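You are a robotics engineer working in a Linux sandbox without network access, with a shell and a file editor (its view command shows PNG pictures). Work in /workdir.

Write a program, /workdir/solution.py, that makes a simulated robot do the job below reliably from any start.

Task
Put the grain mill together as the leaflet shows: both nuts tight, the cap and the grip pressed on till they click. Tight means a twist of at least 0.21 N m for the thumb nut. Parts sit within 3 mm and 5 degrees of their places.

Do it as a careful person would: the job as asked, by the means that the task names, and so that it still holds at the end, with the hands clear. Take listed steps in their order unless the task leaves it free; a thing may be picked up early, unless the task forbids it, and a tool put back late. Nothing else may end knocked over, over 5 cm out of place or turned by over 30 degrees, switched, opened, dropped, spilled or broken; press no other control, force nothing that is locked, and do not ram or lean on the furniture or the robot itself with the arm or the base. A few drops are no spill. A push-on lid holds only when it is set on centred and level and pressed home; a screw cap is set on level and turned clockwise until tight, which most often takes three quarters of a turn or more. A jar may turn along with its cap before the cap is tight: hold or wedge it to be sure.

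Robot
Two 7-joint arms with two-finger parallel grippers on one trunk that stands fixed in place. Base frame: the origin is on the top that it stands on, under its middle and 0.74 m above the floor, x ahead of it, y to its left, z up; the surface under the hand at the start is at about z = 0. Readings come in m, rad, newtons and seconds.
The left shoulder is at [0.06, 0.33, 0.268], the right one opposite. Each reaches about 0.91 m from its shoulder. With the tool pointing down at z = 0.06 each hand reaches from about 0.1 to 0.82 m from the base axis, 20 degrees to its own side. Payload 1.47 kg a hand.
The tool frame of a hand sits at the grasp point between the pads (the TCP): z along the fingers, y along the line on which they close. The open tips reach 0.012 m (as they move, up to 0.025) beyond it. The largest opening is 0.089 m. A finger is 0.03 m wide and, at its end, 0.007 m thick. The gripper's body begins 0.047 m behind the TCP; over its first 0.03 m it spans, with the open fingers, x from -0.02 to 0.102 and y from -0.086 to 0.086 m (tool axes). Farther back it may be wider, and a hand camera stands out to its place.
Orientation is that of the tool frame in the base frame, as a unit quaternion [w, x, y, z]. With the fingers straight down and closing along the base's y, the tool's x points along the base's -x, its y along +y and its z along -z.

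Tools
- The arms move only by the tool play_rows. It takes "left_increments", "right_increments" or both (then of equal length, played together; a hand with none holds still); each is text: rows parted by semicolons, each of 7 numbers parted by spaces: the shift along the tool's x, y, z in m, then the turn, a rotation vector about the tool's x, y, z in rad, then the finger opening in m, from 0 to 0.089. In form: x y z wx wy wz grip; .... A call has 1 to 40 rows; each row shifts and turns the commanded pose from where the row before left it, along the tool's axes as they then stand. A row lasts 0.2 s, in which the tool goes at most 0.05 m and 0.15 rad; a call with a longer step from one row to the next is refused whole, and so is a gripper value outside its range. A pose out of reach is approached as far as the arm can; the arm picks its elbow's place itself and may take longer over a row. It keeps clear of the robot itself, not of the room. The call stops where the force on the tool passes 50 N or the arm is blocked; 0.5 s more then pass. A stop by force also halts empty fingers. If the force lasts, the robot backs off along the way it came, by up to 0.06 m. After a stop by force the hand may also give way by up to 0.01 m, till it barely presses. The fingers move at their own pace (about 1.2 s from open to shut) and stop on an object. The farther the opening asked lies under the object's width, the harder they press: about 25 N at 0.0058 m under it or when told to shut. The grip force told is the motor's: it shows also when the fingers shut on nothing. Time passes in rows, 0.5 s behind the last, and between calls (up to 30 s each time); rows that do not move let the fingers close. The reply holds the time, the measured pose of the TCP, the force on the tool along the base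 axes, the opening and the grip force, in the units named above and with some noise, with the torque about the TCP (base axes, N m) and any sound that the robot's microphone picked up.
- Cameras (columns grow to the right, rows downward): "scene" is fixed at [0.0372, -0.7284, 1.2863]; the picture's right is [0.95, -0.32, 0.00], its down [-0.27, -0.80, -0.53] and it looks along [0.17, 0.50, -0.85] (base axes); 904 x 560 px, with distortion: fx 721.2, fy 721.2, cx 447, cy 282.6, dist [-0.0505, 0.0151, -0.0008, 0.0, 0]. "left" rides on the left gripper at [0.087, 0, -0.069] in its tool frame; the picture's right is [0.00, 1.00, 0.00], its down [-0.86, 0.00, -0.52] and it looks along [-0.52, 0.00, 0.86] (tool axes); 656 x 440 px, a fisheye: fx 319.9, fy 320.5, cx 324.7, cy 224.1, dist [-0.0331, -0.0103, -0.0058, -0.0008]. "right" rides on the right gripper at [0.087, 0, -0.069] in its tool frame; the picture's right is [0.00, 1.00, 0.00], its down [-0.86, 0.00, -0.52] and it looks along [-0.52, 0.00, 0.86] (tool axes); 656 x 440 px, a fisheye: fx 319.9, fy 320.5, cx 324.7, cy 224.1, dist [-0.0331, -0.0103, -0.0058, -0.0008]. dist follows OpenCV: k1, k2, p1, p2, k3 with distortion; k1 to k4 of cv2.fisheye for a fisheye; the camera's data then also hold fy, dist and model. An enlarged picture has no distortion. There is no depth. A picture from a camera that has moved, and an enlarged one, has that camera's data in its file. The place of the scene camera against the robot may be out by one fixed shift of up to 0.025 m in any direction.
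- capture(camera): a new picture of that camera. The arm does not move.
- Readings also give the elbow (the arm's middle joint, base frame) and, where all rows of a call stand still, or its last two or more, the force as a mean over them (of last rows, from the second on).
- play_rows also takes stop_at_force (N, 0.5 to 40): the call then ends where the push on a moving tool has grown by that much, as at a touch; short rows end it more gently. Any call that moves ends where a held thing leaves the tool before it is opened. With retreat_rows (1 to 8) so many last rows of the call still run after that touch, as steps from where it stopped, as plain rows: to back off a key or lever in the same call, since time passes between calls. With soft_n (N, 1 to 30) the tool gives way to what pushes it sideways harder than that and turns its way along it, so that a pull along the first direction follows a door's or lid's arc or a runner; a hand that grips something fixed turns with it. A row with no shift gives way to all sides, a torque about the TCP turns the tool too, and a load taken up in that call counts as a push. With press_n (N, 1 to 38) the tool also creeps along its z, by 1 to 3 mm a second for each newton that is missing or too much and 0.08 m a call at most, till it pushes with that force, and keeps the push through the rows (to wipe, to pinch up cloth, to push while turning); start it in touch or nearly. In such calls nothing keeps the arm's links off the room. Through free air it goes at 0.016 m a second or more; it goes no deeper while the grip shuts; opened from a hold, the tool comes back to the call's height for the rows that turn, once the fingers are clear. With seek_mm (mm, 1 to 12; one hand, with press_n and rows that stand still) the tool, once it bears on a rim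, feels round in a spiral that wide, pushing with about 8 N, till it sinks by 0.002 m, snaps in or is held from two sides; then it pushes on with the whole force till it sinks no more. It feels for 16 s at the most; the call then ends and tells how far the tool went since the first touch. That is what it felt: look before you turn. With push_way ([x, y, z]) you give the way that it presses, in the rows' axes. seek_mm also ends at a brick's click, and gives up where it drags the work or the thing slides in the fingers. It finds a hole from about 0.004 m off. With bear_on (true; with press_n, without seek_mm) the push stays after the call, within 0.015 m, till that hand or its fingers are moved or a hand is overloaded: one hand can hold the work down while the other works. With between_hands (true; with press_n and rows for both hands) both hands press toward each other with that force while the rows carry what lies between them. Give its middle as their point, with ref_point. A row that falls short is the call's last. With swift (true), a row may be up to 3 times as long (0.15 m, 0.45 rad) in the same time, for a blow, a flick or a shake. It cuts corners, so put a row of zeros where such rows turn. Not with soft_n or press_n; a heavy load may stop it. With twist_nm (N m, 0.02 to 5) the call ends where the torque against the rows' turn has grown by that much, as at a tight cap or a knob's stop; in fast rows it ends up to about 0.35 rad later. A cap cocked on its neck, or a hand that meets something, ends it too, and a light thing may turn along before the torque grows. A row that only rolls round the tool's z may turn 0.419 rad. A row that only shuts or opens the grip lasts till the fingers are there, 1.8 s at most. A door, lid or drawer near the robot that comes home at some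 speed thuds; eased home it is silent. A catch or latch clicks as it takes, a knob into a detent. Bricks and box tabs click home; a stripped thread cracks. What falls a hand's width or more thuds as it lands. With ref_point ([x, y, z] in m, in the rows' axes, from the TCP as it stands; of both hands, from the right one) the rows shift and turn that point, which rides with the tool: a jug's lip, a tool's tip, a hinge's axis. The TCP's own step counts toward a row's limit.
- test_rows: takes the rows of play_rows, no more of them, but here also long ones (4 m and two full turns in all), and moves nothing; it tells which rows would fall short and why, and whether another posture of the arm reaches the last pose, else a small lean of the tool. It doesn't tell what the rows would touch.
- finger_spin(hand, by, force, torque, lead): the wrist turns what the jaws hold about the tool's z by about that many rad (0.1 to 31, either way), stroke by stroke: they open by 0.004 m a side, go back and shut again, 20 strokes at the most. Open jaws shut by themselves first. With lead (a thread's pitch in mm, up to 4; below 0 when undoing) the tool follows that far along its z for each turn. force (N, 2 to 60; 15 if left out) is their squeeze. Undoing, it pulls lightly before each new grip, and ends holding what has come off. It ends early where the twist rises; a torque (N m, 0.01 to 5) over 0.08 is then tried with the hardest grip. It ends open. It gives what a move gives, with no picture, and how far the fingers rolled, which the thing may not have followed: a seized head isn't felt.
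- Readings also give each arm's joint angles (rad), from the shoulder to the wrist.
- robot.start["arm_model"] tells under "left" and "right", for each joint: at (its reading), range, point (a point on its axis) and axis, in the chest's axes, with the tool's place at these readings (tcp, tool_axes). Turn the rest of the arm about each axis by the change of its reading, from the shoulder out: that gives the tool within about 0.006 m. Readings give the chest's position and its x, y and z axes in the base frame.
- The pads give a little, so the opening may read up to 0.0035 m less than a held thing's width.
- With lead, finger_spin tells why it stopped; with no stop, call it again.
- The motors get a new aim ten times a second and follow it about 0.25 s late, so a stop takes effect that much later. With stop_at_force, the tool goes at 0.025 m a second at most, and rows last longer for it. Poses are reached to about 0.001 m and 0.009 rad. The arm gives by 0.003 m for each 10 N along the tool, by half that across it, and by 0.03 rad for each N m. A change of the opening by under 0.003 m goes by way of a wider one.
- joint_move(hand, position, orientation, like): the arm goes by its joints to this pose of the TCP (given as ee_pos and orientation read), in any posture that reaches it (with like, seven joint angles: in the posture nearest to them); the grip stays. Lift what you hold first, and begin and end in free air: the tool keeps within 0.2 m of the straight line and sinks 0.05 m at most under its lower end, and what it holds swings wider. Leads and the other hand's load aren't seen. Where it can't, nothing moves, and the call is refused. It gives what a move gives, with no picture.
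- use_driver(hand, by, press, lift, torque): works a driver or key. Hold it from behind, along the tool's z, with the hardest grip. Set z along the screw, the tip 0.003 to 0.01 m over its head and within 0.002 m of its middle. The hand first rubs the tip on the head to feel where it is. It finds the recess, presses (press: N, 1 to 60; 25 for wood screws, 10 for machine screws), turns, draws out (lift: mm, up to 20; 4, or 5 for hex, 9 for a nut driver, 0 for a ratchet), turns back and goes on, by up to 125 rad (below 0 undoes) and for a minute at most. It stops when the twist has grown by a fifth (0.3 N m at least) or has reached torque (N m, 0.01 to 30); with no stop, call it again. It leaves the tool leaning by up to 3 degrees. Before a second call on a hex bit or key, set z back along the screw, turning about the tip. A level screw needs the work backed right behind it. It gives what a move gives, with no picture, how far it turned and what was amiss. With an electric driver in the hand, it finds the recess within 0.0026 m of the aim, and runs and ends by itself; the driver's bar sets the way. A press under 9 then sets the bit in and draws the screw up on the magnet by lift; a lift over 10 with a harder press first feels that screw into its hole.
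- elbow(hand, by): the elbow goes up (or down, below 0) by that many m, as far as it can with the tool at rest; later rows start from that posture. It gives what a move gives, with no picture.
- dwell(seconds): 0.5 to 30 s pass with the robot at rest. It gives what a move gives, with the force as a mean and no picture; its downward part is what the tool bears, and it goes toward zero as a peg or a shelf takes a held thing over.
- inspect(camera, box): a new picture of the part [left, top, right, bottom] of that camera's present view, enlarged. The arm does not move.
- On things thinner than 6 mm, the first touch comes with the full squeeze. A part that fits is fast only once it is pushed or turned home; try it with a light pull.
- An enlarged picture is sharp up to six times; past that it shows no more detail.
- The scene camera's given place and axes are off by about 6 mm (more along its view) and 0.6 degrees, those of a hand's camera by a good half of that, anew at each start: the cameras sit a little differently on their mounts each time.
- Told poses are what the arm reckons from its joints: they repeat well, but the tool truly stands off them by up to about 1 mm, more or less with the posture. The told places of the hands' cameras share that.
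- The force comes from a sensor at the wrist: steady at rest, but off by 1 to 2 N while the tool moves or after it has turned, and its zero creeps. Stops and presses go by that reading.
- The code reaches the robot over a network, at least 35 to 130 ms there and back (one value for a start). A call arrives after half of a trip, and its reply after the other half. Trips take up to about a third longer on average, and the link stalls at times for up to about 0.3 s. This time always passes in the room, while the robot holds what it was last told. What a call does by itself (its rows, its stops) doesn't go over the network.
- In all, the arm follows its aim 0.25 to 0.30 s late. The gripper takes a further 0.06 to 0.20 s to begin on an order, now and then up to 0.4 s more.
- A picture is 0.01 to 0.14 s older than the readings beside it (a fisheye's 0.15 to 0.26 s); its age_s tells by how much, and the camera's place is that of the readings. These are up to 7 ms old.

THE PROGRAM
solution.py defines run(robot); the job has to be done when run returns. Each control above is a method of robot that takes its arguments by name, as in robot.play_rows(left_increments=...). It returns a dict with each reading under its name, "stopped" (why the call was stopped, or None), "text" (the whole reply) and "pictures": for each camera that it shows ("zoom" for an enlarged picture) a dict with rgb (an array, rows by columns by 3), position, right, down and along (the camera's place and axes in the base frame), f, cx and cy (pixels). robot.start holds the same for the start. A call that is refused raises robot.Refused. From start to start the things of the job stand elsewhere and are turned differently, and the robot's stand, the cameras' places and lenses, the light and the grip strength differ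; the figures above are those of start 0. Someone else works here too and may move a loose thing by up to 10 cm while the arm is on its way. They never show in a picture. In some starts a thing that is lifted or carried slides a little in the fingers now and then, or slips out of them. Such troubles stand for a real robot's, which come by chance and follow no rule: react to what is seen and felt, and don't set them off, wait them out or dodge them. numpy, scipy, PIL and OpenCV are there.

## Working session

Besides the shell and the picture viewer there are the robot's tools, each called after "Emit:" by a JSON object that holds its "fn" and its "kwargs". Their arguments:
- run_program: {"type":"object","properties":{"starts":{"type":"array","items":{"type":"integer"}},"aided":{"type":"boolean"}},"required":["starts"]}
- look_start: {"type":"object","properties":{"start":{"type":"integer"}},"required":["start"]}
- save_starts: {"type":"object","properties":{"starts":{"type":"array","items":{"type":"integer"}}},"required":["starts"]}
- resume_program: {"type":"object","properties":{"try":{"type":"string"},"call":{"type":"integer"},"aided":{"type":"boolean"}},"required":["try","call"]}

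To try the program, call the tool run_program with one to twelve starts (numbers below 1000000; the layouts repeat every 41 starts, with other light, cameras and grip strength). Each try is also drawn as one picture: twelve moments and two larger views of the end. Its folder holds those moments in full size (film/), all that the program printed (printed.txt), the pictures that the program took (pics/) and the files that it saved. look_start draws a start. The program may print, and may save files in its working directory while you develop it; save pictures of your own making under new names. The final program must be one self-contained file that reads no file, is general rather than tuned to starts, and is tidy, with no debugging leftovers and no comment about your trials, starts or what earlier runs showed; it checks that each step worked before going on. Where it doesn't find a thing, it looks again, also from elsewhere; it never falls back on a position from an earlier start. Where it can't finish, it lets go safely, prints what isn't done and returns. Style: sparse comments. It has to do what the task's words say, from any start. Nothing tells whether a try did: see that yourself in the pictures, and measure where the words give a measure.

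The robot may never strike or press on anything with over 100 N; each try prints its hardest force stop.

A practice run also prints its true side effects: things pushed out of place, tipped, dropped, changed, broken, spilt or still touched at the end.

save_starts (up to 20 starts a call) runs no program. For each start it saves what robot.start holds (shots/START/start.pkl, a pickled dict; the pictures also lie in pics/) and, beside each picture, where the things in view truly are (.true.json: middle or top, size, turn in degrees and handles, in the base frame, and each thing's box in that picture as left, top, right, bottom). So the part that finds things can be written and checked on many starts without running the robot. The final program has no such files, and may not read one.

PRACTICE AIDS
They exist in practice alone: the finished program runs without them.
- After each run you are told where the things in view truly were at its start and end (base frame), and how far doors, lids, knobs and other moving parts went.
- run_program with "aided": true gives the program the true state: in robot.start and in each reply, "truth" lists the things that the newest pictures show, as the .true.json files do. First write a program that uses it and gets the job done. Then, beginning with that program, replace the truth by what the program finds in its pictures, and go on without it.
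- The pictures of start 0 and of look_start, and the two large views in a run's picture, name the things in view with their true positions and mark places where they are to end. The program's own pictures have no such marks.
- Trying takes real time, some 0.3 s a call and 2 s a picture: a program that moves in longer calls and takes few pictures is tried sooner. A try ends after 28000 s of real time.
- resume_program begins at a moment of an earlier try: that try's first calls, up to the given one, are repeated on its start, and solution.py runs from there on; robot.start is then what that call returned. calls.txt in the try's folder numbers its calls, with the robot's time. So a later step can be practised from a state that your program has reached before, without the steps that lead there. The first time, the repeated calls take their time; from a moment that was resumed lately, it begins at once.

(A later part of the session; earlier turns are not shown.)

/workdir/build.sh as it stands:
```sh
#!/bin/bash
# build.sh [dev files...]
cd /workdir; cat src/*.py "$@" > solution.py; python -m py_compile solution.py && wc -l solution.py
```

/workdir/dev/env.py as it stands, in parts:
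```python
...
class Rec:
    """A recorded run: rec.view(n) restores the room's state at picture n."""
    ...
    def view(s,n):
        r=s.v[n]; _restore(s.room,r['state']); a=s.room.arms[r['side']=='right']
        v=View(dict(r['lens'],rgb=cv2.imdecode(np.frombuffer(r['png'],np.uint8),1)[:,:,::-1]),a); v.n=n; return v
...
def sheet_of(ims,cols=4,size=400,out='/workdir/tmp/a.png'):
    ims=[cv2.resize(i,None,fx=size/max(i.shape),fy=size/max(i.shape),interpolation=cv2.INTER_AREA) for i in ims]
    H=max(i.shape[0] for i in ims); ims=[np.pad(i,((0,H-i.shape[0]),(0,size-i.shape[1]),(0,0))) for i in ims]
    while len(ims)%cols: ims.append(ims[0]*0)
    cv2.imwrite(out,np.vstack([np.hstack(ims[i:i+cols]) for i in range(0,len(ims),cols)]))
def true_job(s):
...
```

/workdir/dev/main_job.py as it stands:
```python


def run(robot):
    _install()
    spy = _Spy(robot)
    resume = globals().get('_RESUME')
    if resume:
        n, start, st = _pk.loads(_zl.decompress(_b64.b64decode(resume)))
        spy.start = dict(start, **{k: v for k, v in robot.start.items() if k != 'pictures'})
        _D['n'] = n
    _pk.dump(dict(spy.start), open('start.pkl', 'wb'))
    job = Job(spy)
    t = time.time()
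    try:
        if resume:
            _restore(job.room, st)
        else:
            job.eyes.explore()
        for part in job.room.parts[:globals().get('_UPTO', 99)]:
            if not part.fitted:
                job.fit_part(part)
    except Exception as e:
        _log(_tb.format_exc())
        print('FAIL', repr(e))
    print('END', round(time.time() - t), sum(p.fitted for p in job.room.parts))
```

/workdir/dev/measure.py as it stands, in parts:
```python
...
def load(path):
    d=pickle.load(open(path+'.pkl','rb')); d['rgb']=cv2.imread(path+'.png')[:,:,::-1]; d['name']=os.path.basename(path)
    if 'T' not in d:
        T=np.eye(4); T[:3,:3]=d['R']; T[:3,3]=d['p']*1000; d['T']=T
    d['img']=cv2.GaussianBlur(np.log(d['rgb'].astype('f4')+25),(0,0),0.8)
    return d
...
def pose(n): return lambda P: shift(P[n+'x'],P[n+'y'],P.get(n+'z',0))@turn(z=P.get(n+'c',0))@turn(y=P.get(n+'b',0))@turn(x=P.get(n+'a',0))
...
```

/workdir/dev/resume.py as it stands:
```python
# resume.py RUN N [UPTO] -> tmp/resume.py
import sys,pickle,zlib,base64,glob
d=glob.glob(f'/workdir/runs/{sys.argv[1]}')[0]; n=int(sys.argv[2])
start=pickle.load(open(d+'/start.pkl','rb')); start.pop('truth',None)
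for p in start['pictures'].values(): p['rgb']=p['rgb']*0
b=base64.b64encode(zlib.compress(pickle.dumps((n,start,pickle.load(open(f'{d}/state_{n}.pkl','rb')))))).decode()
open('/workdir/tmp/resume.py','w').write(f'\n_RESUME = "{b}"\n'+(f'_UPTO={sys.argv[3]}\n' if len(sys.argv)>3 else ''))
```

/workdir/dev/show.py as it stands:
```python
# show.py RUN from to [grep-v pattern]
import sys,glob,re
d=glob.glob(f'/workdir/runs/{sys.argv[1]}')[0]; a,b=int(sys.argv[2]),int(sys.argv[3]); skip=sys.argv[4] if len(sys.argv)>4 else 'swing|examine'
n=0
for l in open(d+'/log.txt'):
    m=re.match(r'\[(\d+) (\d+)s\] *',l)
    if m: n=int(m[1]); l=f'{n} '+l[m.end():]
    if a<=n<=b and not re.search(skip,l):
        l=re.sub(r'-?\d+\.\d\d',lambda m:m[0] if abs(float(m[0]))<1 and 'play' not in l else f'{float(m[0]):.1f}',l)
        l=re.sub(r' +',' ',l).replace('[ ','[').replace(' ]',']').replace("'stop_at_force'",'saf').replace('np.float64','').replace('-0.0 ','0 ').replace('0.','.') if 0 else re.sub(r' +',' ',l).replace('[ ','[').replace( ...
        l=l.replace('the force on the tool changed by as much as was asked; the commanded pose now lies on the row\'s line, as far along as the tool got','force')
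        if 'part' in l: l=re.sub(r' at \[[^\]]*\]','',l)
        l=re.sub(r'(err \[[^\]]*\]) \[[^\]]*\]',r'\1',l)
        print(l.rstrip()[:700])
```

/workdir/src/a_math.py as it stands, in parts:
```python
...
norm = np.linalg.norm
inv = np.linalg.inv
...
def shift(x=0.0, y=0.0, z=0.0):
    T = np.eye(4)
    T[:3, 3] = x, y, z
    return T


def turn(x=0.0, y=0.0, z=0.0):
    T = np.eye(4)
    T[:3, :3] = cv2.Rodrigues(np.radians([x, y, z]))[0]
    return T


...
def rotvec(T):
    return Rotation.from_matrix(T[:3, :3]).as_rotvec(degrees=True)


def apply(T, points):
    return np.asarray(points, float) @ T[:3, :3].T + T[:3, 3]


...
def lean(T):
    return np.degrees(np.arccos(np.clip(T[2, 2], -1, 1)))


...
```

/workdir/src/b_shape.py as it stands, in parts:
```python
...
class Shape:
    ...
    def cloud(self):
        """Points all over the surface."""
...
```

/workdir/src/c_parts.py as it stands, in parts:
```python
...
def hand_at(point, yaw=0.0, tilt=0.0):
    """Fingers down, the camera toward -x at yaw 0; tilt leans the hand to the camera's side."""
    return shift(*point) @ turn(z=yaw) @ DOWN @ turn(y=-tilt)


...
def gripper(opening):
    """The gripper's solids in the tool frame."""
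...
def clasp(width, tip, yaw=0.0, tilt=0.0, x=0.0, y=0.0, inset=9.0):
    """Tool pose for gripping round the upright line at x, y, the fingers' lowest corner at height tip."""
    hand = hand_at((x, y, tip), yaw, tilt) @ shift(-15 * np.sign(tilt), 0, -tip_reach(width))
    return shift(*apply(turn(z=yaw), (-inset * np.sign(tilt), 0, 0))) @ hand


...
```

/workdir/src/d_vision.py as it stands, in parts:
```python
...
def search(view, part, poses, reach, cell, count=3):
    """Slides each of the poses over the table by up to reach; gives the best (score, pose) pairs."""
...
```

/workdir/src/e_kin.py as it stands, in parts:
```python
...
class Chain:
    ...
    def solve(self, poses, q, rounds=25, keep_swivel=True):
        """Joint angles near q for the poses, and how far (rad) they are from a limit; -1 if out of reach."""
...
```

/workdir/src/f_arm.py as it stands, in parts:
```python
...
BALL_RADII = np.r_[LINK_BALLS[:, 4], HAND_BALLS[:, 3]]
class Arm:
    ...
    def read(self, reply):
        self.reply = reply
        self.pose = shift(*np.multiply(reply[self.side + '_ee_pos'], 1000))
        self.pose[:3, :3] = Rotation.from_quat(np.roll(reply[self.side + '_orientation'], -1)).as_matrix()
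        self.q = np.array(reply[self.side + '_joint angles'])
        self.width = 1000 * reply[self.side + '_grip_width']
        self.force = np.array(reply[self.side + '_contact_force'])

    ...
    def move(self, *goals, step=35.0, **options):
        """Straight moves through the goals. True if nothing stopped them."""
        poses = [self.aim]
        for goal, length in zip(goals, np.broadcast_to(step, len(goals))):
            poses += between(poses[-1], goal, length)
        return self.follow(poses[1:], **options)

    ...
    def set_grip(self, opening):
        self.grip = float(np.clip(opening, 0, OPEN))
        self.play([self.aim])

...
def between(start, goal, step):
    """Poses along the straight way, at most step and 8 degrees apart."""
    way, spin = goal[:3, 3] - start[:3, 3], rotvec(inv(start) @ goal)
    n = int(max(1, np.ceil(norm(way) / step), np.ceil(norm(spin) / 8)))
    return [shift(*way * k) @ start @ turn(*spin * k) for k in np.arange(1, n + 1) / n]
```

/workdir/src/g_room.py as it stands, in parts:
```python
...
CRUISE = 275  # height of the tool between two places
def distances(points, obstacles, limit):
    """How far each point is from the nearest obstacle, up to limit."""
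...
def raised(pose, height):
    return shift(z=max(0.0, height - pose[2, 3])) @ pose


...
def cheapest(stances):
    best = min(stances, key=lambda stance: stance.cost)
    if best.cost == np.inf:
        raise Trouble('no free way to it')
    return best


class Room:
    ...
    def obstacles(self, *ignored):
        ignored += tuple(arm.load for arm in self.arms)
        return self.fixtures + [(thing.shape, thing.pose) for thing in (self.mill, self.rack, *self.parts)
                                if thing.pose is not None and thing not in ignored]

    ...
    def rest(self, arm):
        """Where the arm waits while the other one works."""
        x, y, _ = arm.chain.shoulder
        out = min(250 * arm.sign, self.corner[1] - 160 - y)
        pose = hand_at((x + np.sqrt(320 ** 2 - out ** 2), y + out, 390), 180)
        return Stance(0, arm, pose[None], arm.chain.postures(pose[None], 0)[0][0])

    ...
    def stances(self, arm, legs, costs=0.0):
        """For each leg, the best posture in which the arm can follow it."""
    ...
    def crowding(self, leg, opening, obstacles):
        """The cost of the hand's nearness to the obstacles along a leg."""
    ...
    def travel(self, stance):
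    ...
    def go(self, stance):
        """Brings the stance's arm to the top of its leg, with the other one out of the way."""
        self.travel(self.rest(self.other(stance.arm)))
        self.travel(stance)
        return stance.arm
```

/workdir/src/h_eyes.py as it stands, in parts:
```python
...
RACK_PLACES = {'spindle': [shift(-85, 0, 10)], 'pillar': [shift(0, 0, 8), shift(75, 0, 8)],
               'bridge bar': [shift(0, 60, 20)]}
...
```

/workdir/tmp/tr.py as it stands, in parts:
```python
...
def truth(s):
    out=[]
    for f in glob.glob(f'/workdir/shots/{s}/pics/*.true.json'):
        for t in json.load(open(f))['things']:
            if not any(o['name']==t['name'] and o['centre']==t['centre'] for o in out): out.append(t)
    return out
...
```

View /workdir/runs/009_start0/film.png

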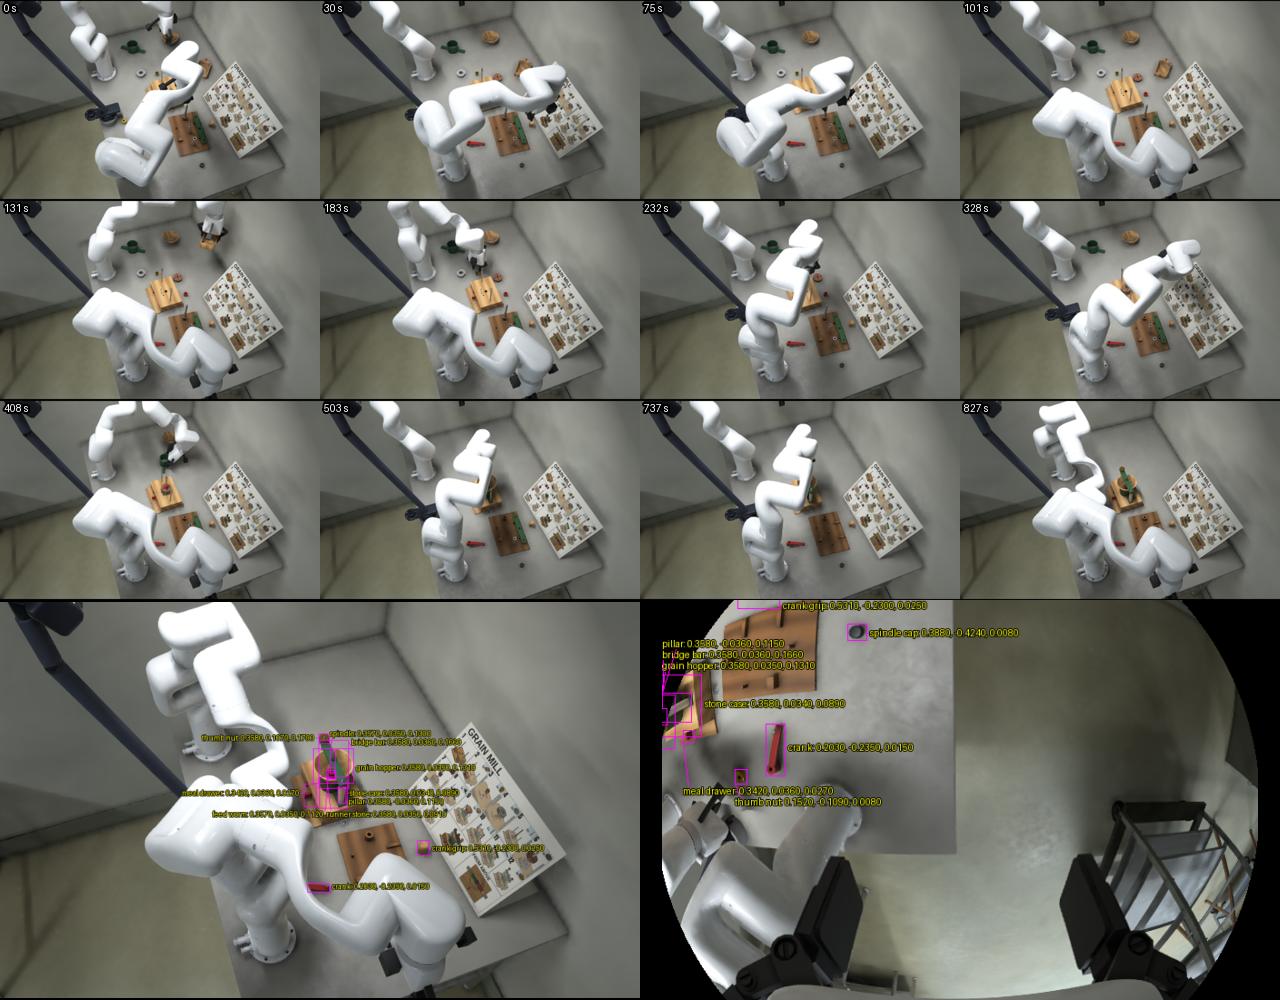

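```bash
cd /workdir && python dev/show.py 008_start0 84 113 'swing|examine|judge|play \w+ \d+ \{\}|File|~~|\^\^|    '; python dev/show.py 009_start0 339 347 'examine|judge|File|~~|\^\^'; cat start0/pics/000_scene.json | head -c 600; ls start0 start0/pics pics | head -40
```

```text
84 ===== meal drawer
84 PLAN meal drawer ('left', 0, (2.7), (9.1), 50, 180)
86 track meal drawer (650.6 144.4 0.92 h139.7 l0.0)
88 track meal drawer (650.4 144.0 0.02 h139.6 l0.1)
89 play left 13 {saf: 6} True at [658.6 153.4 28.] err [0.4 0.2 0.6] F [0.1 -0.2 -0.2] w 88.9
94 sight_load 0.73 [0.02 0.06 0.84] [0.02 -0.29 0.03] w 80.7
97 sight_load 0.76 [0.01 -0.09 0.96] [-0.19 -0.07 -0.08] w 80.7
107 play right 9 {saf: 6} True at [184.1 34.1 46.3] err [-0.0 -0.5 0.3] F [0.2 -0.1 0.5] w 0.0
108 play right 22 {saf: 5} True at [255.4 34.8 46.7] err [-0.2 0.1 0.7] F [-0.6 0.2 0.] w 0.0
113 sight_fitted meal drawer 0.59 [-0.08 -7.2 8.6] [-1.1 -0.66 -0.5]
113 ===== bearing bush
113 PLAN bearing bush ('left', 0, (2.1), (7.9), -135, 15)
339 swing right True [126. -217. 290.] q [0.87 -0.67 0.02 2.5 0.08 2.0 0.11] dq 0.03
340 track thumb nut (103.3 -239.2 0.38 h-135.0 l0.0)
341 play right 7 {} True at [126. -216.3 67.8] err [-0.5 -0.2 1.0] F [1.2 1.4 -0.3] w 40.5
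342 track thumb nut (102.8 -240.1 0.40 h-135.0 l0.1)
343 play right 12 {saf: 6} True at [106.6 -235.1 31.] err [-0.6 0.6 0.5] F [0.1 0.1 0.1] w 40.5
344 play right 1 {} True at [106.6 -235.1 31.1] err [-0.6 0.6 0.6] F [-0.1 0.4 0.3] w 27.3
345 . play_rows {} right hand out of reach, approached as far as the arm can: row 3 (row 3: the arm would meet the robot's body; short by 0.08 m and 0.0 rad)
345 play right 11 {} True err [-0.6 0.8 -246.6] F [0.2 0.1 -0.7] w 27.3 part [274.1 -255.8 13.7] [-0.1 0.2 -45.1]
346 swing right True [171. 42. 290.] q [1.1 -0.69 0.04 2.7 0.58 0.71 2.2] dq 0.04
347 sight_load 0.54 [-0.06 -0.05 0.27] [0.01 2.6 0.02] w 27.3
{"position": [0.0372, -0.7284, 1.2863], "right": [0.9477, -0.3191, 0.0], "down": [-0.2703, -0.8026, -0.5318], "along": [0.1697, 0.504, -0.8469], "f": 721.2, "cx": 447.0, "cy": 282.6, "fy": 721.2, "dist": [-0.0505, 0.0151, -0.0008, 0.0, 0], "model": "radial", "age_s": 0.08}pics:

start0:
pics

start0/pics:
000_left.json
000_left.png
000_right.json
000_right.png
000_scene.json
000_scene.png
```

```bash
cd /workdir && cat >> dev/env.py <<'E'
def top(room,label='',extra=()):
    im=np.full((600,800,3),235,np.uint8); px=lambda P:np.c_[400-P[:,1]*0.62,520-P[:,0]*0.62].round().astype(np.int32)
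    items=[(s,p,'',(150,150,150)) for s,p in room.fixtures]+[(t.shape,t.pose,t.name.split()[-1] if 'stone' not in t.name[-5:] else t.name.split()[0],(200,120,40)) for t in (room.mill,room.rack,*room.parts) if t.pose is not None]+[(s,p,'',(0,0,255)) for s,p in extra]
    for s,p,n,c in items:
        for f in s.facets: cv2.polylines(im,[px(apply(p,f))],True,c,1)
    for s,p,n,c in items: cv2.putText(im,n,tuple(px(p[None,:3,3])[0].tolist()),0,0.6,(0,0,0),2)
    cv2.putText(im,label,(5,30),0,1,(0,0,200),2); return im
E
python - <<'E'
exec(open('/workdir/dev/env.py').read())
sheet_of([top(true_job(s).room,str(s)) for s in (1,3,5,9,12,13,16,19,0)],3,620)
E
```

```text
(no output)
```

View /workdir/tmp/a.png

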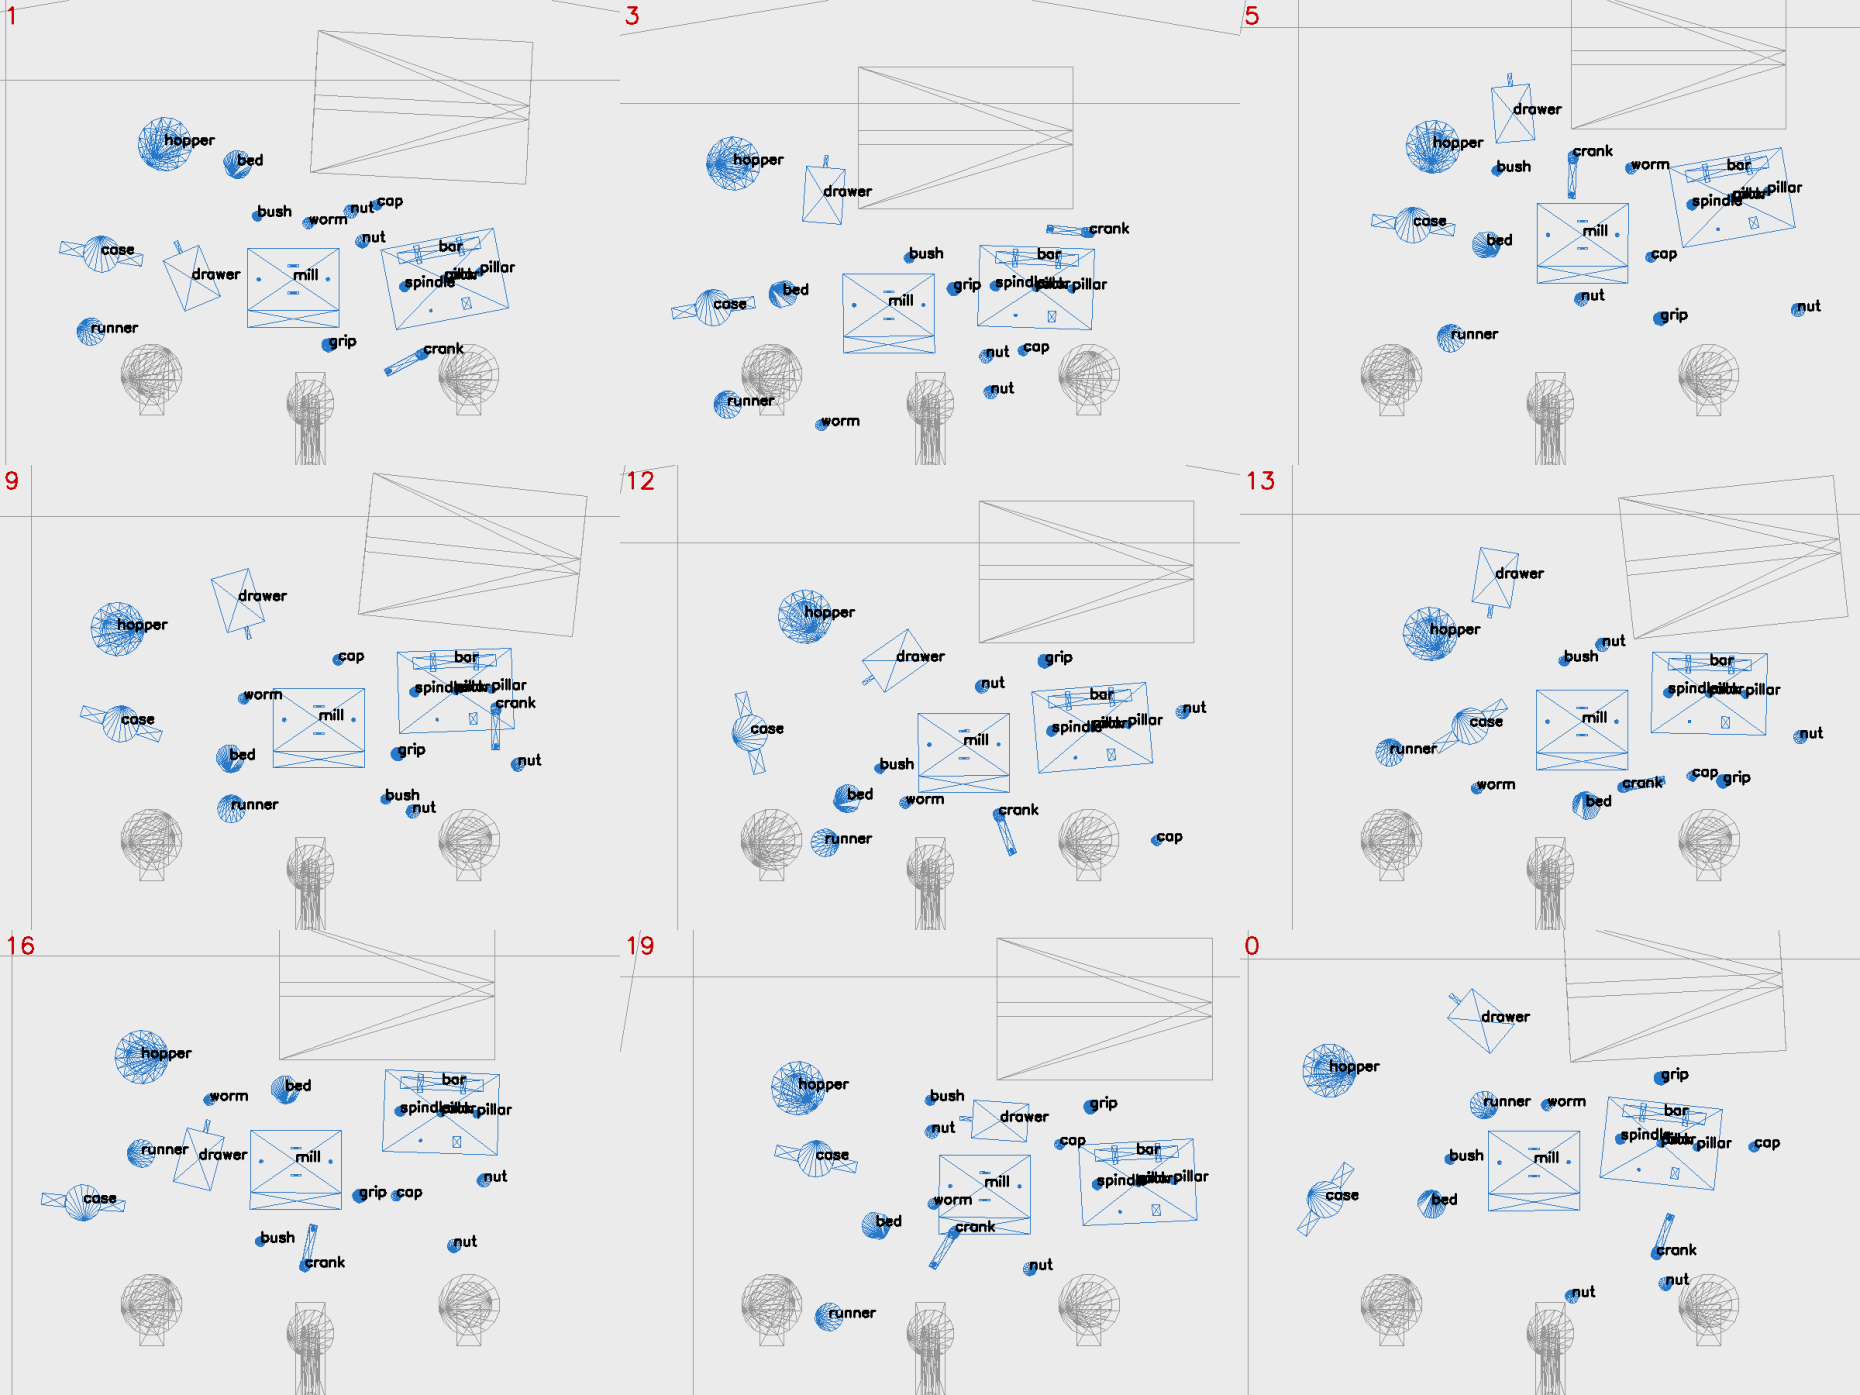

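```bash
cd /workdir && cat tmp/tr.py; python - <<'E'
exec(open('/workdir/dev/env.py').read())
for s in range(20):
    T=truth(s); names=[t['name'] for t in T]; j=true_job(s)
    print(s,j.room.mill.pose[:2,3].round(),len(T),[(t['name'],t['centre'],t['tilt'],t['foot_top_z']) for t in T if (t['name']=='crank' and t['tilt']!=14) or (t['name']!='crank' and t['tilt']) or t['centre'][0]<0.07 or (t['name'] not in (*RACK_PLACES,'crank') and t['foot_top_z'][0]>0.001)], 'missing',[p.name for p in j.room.parts if p.pose is None])
ims=[]
for s,c in ((3,'scene'),(9,'right'),(19,'left'),(19,'scene')):
    ims.append(pickle.load(open(f'shots/{s}/start.pkl','rb'))['pictures'][c]['rgb'][:,:,::-1])
sheet_of(ims,2,900)
E
```

```text
import json, glob, numpy as np
def truth(s):
    out=[]
    for f in glob.glob(f'/workdir/shots/{s}/pics/*.true.json'):
        for t in json.load(open(f))['things']:
            if not any(o['name']==t['name'] and o['centre']==t['centre'] for o in out): out.append(t)
    return out
if __name__=='__main__':
    import collections
    D=collections.defaultdict(list)
    for s in range(20):
        T=truth(s)
        for t in T: D[t['name']].append((s,t))
        print(s,len(T),end='; ')
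    print()
    for n,l in D.items():
        print(n,set(tuple(t['size']) for s,t in l),set(t['tilt'] for s,t in l),set(tuple(t['foot_top_z']) for s,t in l))
        print('   ',' '.join(f"{s}:({t['centre'][0]:.2f},{t['centre'][1]:.2f},{t['yaw']:.0f})" for s,t in l))
0 [356.  34.] 16 [] missing []
1 [258.  35.] 16 [] missing []
2 [ 359. -117.] 16 [('crank', [0.287, -0.31, 0.017], 19, [-0.018, 0.053])] missing []
3 [204.  86.] 16 [('runner stone', [-0.003, 0.422, 0.01], 0, [0.0, 0.02]), ('feed worm', [-0.045, 0.227, 0.011], 0, [0.0, 0.022]), ('thumb nut', [0.023, -0.125, 0.008], 0, [0.0, 0.015])] missing []
4 [356.  33.] 16 [] missing []
5 [351. -67.] 16 [] missing []
6 [258. -65.] 16 [('bed stone', [0.056, 0.112, 0.009], 0, [0.0, 0.018])] missing []
7 [313.  89.] 16 [('crank', [0.373, -0.37, 0.019], 20, [-0.018, 0.057])] missing []
8 [355.  33.] 16 [] missing []
9 [309. -18.] 16 [('crank', [0.294, -0.386, 0.019], 20, [-0.018, 0.057])] missing []
10 [ 310. -114.] 16 [('thumb nut', [0.059, -0.499, 0.008], 0, [0.0, 0.015])] missing []
11 [ 308. -112.] 16 [('spindle cap', [0.039, -0.413, 0.008], 0, [0.0, 0.016])] missing []
12 [258. -70.] 16 [('runner stone', [0.053, 0.219, 0.01], 0, [0.0, 0.02]), ('spindle cap', [0.058, -0.471, 0.008], 0, [0.0, 0.016])] missing []
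13 [306. -66.] 16 [] missing []
14 [358.  -8.] 16 [] missing []
15 [306.  83.] 16 [] missing []
16 [358.  30.] 16 [] missing []
17 [357.  31.] 16 [] missing []
18 [356. 137.] 16 [] missing []
19 [ 306. -113.] 16 [('runner stone', [0.034, 0.211, 0.01], 0, [0.0, 0.02]), ('crank', [0.177, -0.029, 0.02], 21, [-0.018, 0.057])] missing []
```

View /workdir/tmp/a.png

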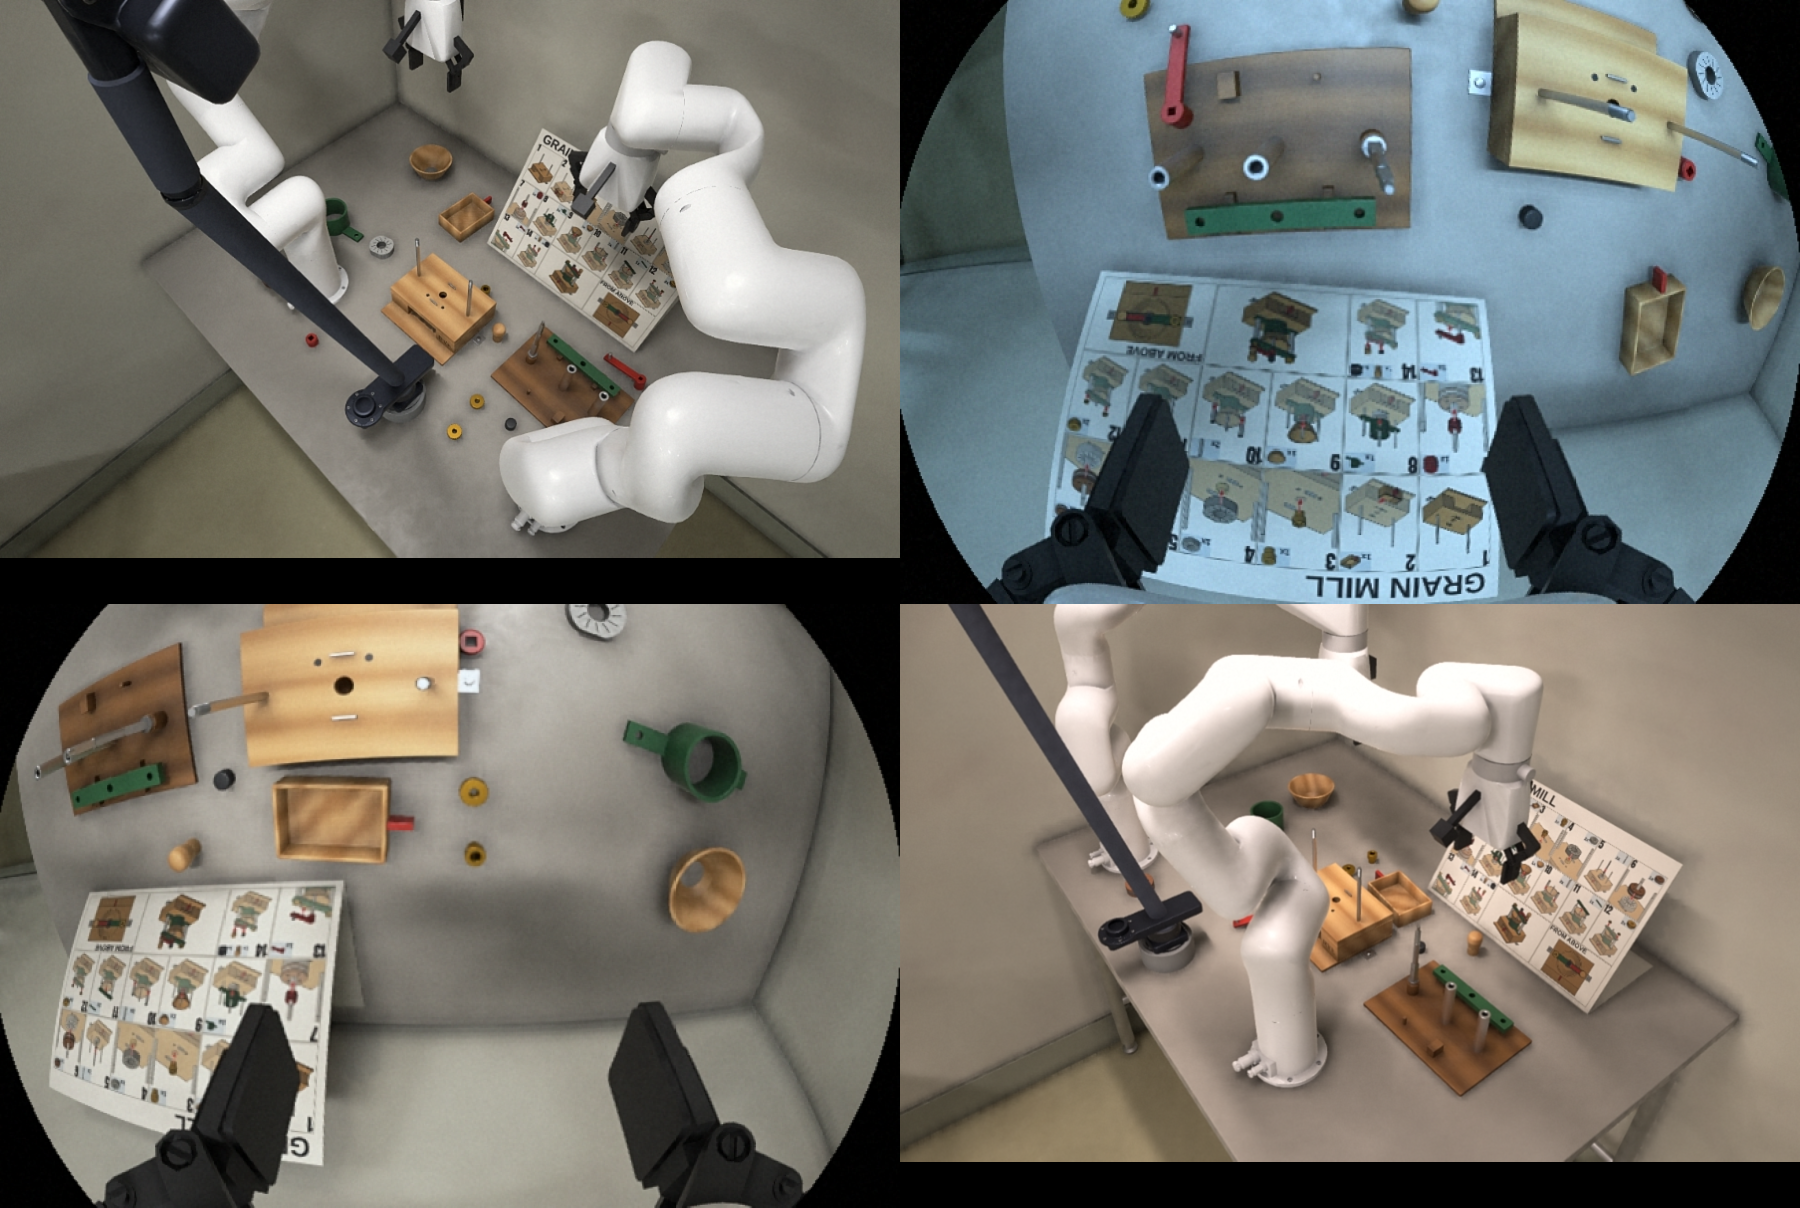

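```bash
cd /workdir && cat > tmp/x1.py <<'E'


def _experiment(job, robot):
    room = job.room
    arm = room.arms[1]
    room.travel(room.rest(room.arms[0]))
    d = room.parts[0]
    seat = room.mill.pose @ d.seat
    start, end = (seat @ clasp(0, 14, 270, y=-83.6 - 15.5 - far) for far in (6, -20))
    st = cheapest(room.stances(arm, [[raised(start @ turn(z=a), CRUISE), start @ turn(z=a), end @ turn(z=a)] for a in (0, 180)],
                               [room.crowding([start @ turn(z=a)], 0, room.obstacles(d)) for a in (0, 180)]))
    room.go(st); arm.set_grip(0); arm.move(st.leg[1]); arm.move(st.leg[2], step=1, stop_at_force=5); arm.move(st.leg[1], st.leg[0])
    arm.set_grip(40)
    rng = np.random.default_rng(1); out = []
    for k in range(14):
        b = np.radians(rng.uniform(-100, 130)); yaw = rng.uniform(0, 360); tilt = rng.choice([0, 0, -22, -40, 22])
        if tilt: yaw = np.degrees(b) + (0 if tilt < 0 else 180) + rng.uniform(-40, 40)
        way = np.array([np.cos(b), np.sin(b), 0])
        p = np.array([60, -330, 0]) + 330 * way + (0, 0, 300)
        try:
            room.go(cheapest(room.stances(arm, [[hand_at(p, yaw, tilt)]])))
        except Trouble:
            continue
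        for z in (35, 110, 200, 290):
          for target in ((60, -330), (0, 0)) if b > 0.7 else ((60, -330),):
            low = hand_at((*p[:2], z), yaw, tilt)
            poses = [low, *between(low, hand_at((*target, z), yaw, tilt), 9)][:40]
            steps = [inv(a) @ c for a, c in zip([arm.aim, *poses], poses)]
            text = ';'.join(' '.join(f'{v:.6f}' for v in (*s[:3, 3] / 1000, *np.radians(rotvec(s)), 0.04)) for s in steps)
            r = robot._r.test_rows(right_increments=text)
            out.append((arm.q, poses, {k: v for k, v in r.items() if k not in ('pictures', 'truth')}))
    _pk.dump(out, open('probe.pkl', 'wb'))
E
python - <<'E'
p='/workdir/dev/main_job.py'; s=open(p).read()
s=s.replace("        for part in job.room.parts[:","        if '_experiment' in globals():\n            return _experiment(job, spy)\n        for part in job.room.parts[:")
open(p,'w').write(s)
E
./build.sh dev/hooks.py tmp/resume.py tmp/x1.py dev/main_job.py
```

```text
1587 solution.py
```

Emit:
{"fn": "resume_program", "kwargs": {"try": "008_start0", "call": 256}}

```text
start 0: the program ran to its end; ended at 509 s after 76 calls; force stops 0; side effects: none; picture: runs/010_start0/film.png
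truly, at the start (base frame, m): meal drawer middle [0.659, 0.154, 0.019], turned 140.0 degrees; bearing bush middle [0.362, 0.209, 0.012], turned 72.0 degrees; bed stone middle [0.269, 0.247, 0.009], turned -148.0 degrees; spindle middle [0.405, -0.146, 0.09], turned -96.0 degrees; runner stone middle [0.475, 0.138, 0.01], turned 87.0 degrees; feed worm middle [0.475, 0.007, 0.011], turned -63.0 degrees; stone case middle [0.279, 0.468, 0.027], turned -35.0 degrees; grain hopper middle [0.547, 0.46, 0.023], turned 159.0 degrees; bridge bar middle [0.455, -0.237, 0.026], turned -96.0 degrees; pillar middle [0.396, -0.23, 0.053], turned -96.0 degrees; pillar middle [0.388, -0.305, 0.053], turned -96.0 degrees; crank middle [0.203, -0.235, 0.015], turned -20.0 degrees; thumb nut middle [0.077, -0.045, 0.008], turned -91.0 degrees; thumb nut middle [0.103, -0.24, 0.008], turned 94.0 degrees; spindle cap middle [0.388, -0.424, 0.008], turned 113.0 degrees; crank grip middle [0.531, -0.23, 0.025], turned 146.0 degrees
truly, at the end (base frame, m): meal drawer middle [0.342, 0.035, 0.027], turned -90.0 degrees; spindle middle [0.357, 0.035, 0.13], turned -89.0 degrees; runner stone middle [0.358, 0.035, 0.091], turned 1.0 degrees; feed worm middle [0.357, 0.034, 0.112], turned -179.0 degrees; stone case middle [0.359, 0.034, 0.089], turned -90.0 degrees; grain hopper middle [0.547, 0.46, 0.023], turned 159.0 degrees; bridge bar middle [0.455, -0.237, 0.026], turned -96.0 degrees; pillar middle [0.395, -0.231, 0.053], turned -96.0 degrees; pillar middle [0.388, -0.305, 0.053], turned -96.0 degrees; crank middle [0.203, -0.235, 0.015], turned -20.0 degrees; thumb nut middle [0.077, -0.045, 0.008], turned -91.0 degrees; thumb nut middle [0.103, -0.24, 0.008], turned 94.0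 degrees; spindle cap middle [0.388, -0.424, 0.008], turned 113.0 degrees; crank grip middle [0.531, -0.23, 0.025], turned 146.0 degrees; peg board middle [0.395, -0.231, 0.017], turned -96.0 degrees
```

```bash
cd /workdir && python dev/show.py 010_start0 256 400 'examine|File|~~|\^\^|swing' | cut -c1-250; python - <<'E'
import pickle
o=pickle.load(open('/workdir/runs/010_start0/probe.pkl','rb'))
print(len(o), list(o[0][2])); 
for q,p,r in o[:3]: print(r)
E
```

```text
260 play right 1 {} True at [245.4 34.9 275.1] err [-0.2 0.4 0.1] F [0.5 0.1 -0.7] w 0.0
261 play right 7 {} True at [245.9 33.8 45.9] err [0.3 -0.7 -0.0] F [0. 0.1 -0.7] w 0.0
262 . play_rows {saf: 5} stopped in row 15 (right hand): force
262 play right 26 {saf: 5} False at [256.1 34.1 45.6] err [-15.5 -0.4 -0.3] F [-0.7 0.4 0.2] w 0.0
263 play right 8 {} True at [245. 33.5 275.3] err [-0.6 -1.0 0.3] F [-0.2 -0.1 -0.2] w 0.0
264 play right 1 {} True at [245.1 33.7 275.5] err [-0.5 -0.8 0.5] F [0. -0.1 0.1] w 40.0
56 ['stopped', 'text', 'right hand would fall short']
{'stopped': None, 'text': 'right hand would fall short: row 19, 20, 21, 22, 23, 24, 25, 26, 27, 28, 29, 30, 31, 32, 33, 34, 35, 36, 37, 38 (row 19: joint 4 at its end (1 is at the shoulder); short by 0.009 m and 0.0 rad; no clear posture reaches the last pose from here)', 'right hand would fall short': 'row 19, 20, 21, 22, 23, 24, 25, 26, 27, 28, 29, 30, 31, 32, 33, 34, 35, 36, 37, 38 (row 19: joint 4 at its end (1 is at the shoulder); short by 0.009 m and 0.0 rad; no clear posture reaches the last pose from here)'}
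{'stopped': None, 'text': "right hand would fall short: row 23, 24, 25, 26, 27, 28, 29, 30, 31, 32, 33, 34, 35, 36, 37, 38 (row 23: the arm would meet the robot's body; short by 0.004 m and 0.0 rad; no clear posture reaches the last pose from here)", 'right hand would fall short': "row 23, 24, 25, 26, 27, 28, 29, 30, 31, 32, 33, 34, 35, 36, 37, 38 (row 23: the arm would meet the robot's body; short by 0.004 m and 0.0 rad; no clear posture reaches the last pose from here)"}
{'stopped': None, 'text': "right hand would fall short: row 24, 25, 26, 27, 28, 29, 30, 31, 32, 33, 34, 35, 36, 37, 38 (row 24: the arm would meet the robot's body; short by 0.009 m and 0.0 rad; no clear posture reaches the last pose from here)", 'right hand would fall short': "row 24, 25, 26, 27, 28, 29, 30, 31, 32, 33, 34, 35, 36, 37, 38 (row 24: the arm would meet the robot's body; short by 0.009 m and 0.0 rad; no clear posture reaches the last pose from here)"}
```

```bash
cd /workdir && cat > tmp/x2.py <<'E'
exec(open('/workdir/dev/env.py').read())
import re
o=pickle.load(open('/workdir/runs/010_start0/probe.pkl','rb'))
job=true_job(0); room=job.room; arm=room.arms[1]
def info(q,pose):
    balls=arm.balls(q)[0]; cl=apply(pose,gripper(40).cloud)
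    own=norm(balls[14:,None]-balls[None,:4],axis=2)-BALL_RADII[:4]-BALL_RADII[14:,None]
    hc=[round(distances(cl,[f],300).min()) for f in (room.fixtures[0],room.fixtures[2])]
    lk=[round((distances(balls[7:-3],[f],400)-BALL_RADII[7:-3]).min()) for f in (room.fixtures[0],room.fixtures[2])]
    i=distances(cl,[room.fixtures[0],room.fixtures[2]],300).argmin()
    return f'own {own.min():.0f} hand(pole,col) {hc} links {lk} pt {gripper(40).cloud[i].round()} w {cl[i].round()} tilt {180-lean(pose):.0f}'
for q,poses,r in o:
    m=re.search(r'\(row (\d+): ([^;]*); short by ([\d.]+)',r['text'])
    if not m or 'body' not in m[2]: continue
    k=int(m[1]); q=q[None]
    for p in poses[:k]: q,sl=arm.chain.solve(p[None],q,keep_swivel=False)
    print(k,m[3],info(q,poses[k-1]))
st=pickle.load(open('runs/009_start0/state_338.pkl','rb')); r=Rec('009_start0'); v=r.view(342); H=v.tool@shift(z=45)
for z in (0,8,16,24): print(info(arm.chain.solve((shift(z=z)@H)[None],v.arm.q[None])[0],shift(z=z)@H))
E
python tmp/x2.py
```

```text
23 0.004 own 0 hand(pole,col) [189, 17] links [214, 42] pt [110. -13. -88.] w [  79. -268.  198.] tilt 0
24 0.009 own -6 hand(pole,col) [192, 32] links [220, 100] pt [ 30. -50. -47.] w [ 135. -330.  247.] tilt 0
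27 0.007 own 7 hand(pole,col) [218, 51] links [297, 167] pt [ 16. -20.  24.] w [ 133. -314.  266.] tilt 0
24 0.004 own -10 hand(pole,col) [203, 22] links [237, 100] pt [ 12. -64. -37.] w [ 123. -355.  237.] tilt 0
27 0.007 own -5 hand(pole,col) [254, 51] links [237, 160] pt [-16. -20.  24.] w [ 148. -358.  266.] tilt 0
23 0.006 own 10 hand(pole,col) [145, 18] links [133, 62] pt [110.  13. -88.] w [ 123. -312.  158.] tilt 22
24 0.007 own 13 hand(pole,col) [148, 11] links [147, 89] pt [103.  13. -77.] w [ 117. -314.  220.] tilt 22
26 0.009 own -27 hand(pole,col) [174, 30] links [154, 89] pt [16. 27. 24.] w [ 120. -281.  184.] tilt 22
28 0.009 own -18 hand(pole,col) [209, 47] links [150, 164] pt [-16.  20.  24.] w [ 129. -273.  262.] tilt 22
23 0.006 own 53 hand(pole,col) [172, 17] links [185, 58] pt [110. -13. -88.] w [ 116. -299.  158.] tilt 22
24 0.009 own 11 hand(pole,col) [175, 9] links [195, 93] pt [104. -13. -79.] w [ 109. -302.  222.] tilt 22
25 0.009 own 1 hand(pole,col) [179, 40] links [203, 89] pt [ 16. -27.  24.] w [ 147. -313.  184.] tilt 22
27 0.008 own 32 hand(pole,col) [207, 49] links [292, 158] pt [-11. -27.  24.] w [ 155. -317.  264.] tilt 22
27 0.01 own 39 hand(pole,col) [224, 12] links [219, 84] pt [ 11. -20.  24.] w [ 133. -341.   24.] tilt 40
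26 0.009 own -9 hand(pole,col) [223, 27] links [145, 103] pt [ 96. -13. -66.] w [ 134. -333.  222.] tilt 40
26 0.008 own -3 hand(pole,col) [223, 31] links [115, 119] pt [ 16. -20.  24.] w [ 139. -340.  192.] tilt 40
27 0.006 own 2 hand(pole,col) [224, 47] links [108, 154] pt [-16. -20.  24.] w [ 153. -342.  262.] tilt 40
26 0.008 own -8 hand(pole,col) [300, 30] links [47, 100] pt [-13.  51. -25.] w [  72. -407.  225.] tilt 0
28 0.009 own 3 hand(pole,col) [300, 51] links [45, 166] pt [-16.  20.  24.] w [  92. -388.  266.] tilt 0
26 0.006 own 68 hand(pole,col) [289, 10] links [282, 91] pt [ 8. 27. 24.] w [ 124. -366.   22.] tilt 40
26 0.003 own 24 hand(pole,col) [289, 21] links [220, 93] pt [16. 27. 24.] w [ 119. -367.  102.] tilt 40
27 0.009 own 13 hand(pole,col) [284, 13] links [198, 98] pt [16. 27. 24.] w [ 111. -361.  192.] tilt 40
28 0.009 own 18 hand(pole,col) [279, 47] links [189, 154] pt [-16.  20.  24.] w [ 128. -362.  262.] tilt 40
25 0.008 own 2 hand(pole,col) [298, 15] links [138, 34] pt [110.  13. -88.] w [  84. -387.  158.] tilt 22
25 0.003 own 15 hand(pole,col) [298, 16] links [83, 78] pt [103.  13. -77.] w [  86. -387.  220.] tilt 22
26 0.009 own -15 hand(pole,col) [292, 25] links [61, 89] pt [16. 27. 24.] w [ 122. -367.  184.] tilt 22
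27 0.003 own -4 hand(pole,col) [287, 47] links [50, 164] pt [-16.  20.  24.] w [ 144. -368.  262.] tilt 22
23 0.007 own 8 hand(pole,col) [164, 19] links [147, 62] pt [110.  13. -88.] w [ 126. -322.  158.] tilt 22
24 0.007 own 13 hand(pole,col) [167, 12] links [140, 92] pt [103.  13. -77.] w [ 119. -324.  220.] tilt 22
26 0.01 own -28 hand(pole,col) [186, 29] links [139, 89] pt [16. 27. 24.] w [ 126. -290.  184.] tilt 22
28 0.009 own -18 hand(pole,col) [213, 47] links [132, 166] pt [-16.  20.  24.] w [ 136. -283.  262.] tilt 22
26 0.007 own 58 hand(pole,col) [156, 10] links [169, 88] pt [  8. -27.  24.] w [ 121. -288.   22.] tilt 40
29 0.007 own 150 hand(pole,col) [-3, 171] links [69, 155] pt [16. 27. 24.] w [46. -3. 27.] tilt 40
27 0.008 own 3 hand(pole,col) [162, 13] links [182, 90] pt [ 16. -27.  24.] w [ 109. -295.  102.] tilt 40
33 0.011 own 147 hand(pole,col) [-11, 183] links [87, 147] pt [-8. 20. 18.] w [35.  4. 91.] tilt 40
27 0.008 own 12 hand(pole,col) [162, 13] links [186, 100] pt [ 16. -27.  24.] w [ 109. -295.  192.] tilt 40
37 0.011 own 129 hand(pole,col) [-5, 208] links [85, 173] pt [ 96.   8. -66.] w [-24.   2. 312.] tilt 40
28 0.009 own 19 hand(pole,col) [199, 47] links [266, 153] pt [-16. -20.  24.] w [ 125. -292.  262.] tilt 40
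26 0.007 own -11 hand(pole,col) [190, 26] links [219, 100] pt [-12.  57. -31.] w [ 133. -343.  231.] tilt 0
28 0.009 own 1 hand(pole,col) [214, 51] links [276, 165] pt [-16.  20.  24.] w [ 123. -313.  266.] tilt 0
26 0.01 own 109 hand(pole,col) [-11, 189] links [24, 126] pt [ 31. -32. -56.] w [ 24. -16.  91.] tilt 0
28 0.007 own 129 hand(pole,col) [-10, 194] links [19, 138] pt [ 11. -20.  18.] w [ 29. -19.  92.] tilt 0
24 0.008 own -18 hand(pole,col) [154, 18] links [213, 100] pt [ -8. -59. -32.] w [ 102. -279.  232.] tilt 0
31 0.003 own 165 hand(pole,col) [-12, 218] links [9, 182] pt [ 31. -38. -56.] w [-23.  -6. 256.] tilt 0
27 0.007 own -11 hand(pole,col) [178, 51] links [251, 163] pt [-16. -20.  24.] w [ 120. -282.  266.] tilt 0
34 0.009 own 179 hand(pole,col) [-19, 226] links [0, 238] pt [  34.  -45. -127.] w [-57.  -0. 417.] tilt 0
own 83 hand(pole,col) [93, 11] links [80, 84] pt [-16.  27.  24.] w [ 107. -273.   22.] tilt 36
own 84 hand(pole,col) [93, 15] links [80, 82] pt [-11.  27.  24.] w [ 110. -270.   27.] tilt 36
own 85 hand(pole,col) [93, 20] links [80, 88] pt [-6. 27. 24.] w [ 113. -267.   32.] tilt 36
own 86 hand(pole,col) [93, 25] links [80, 89] pt [ 1. 27. 24.] w [ 117. -263.   36.] tilt 36
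```

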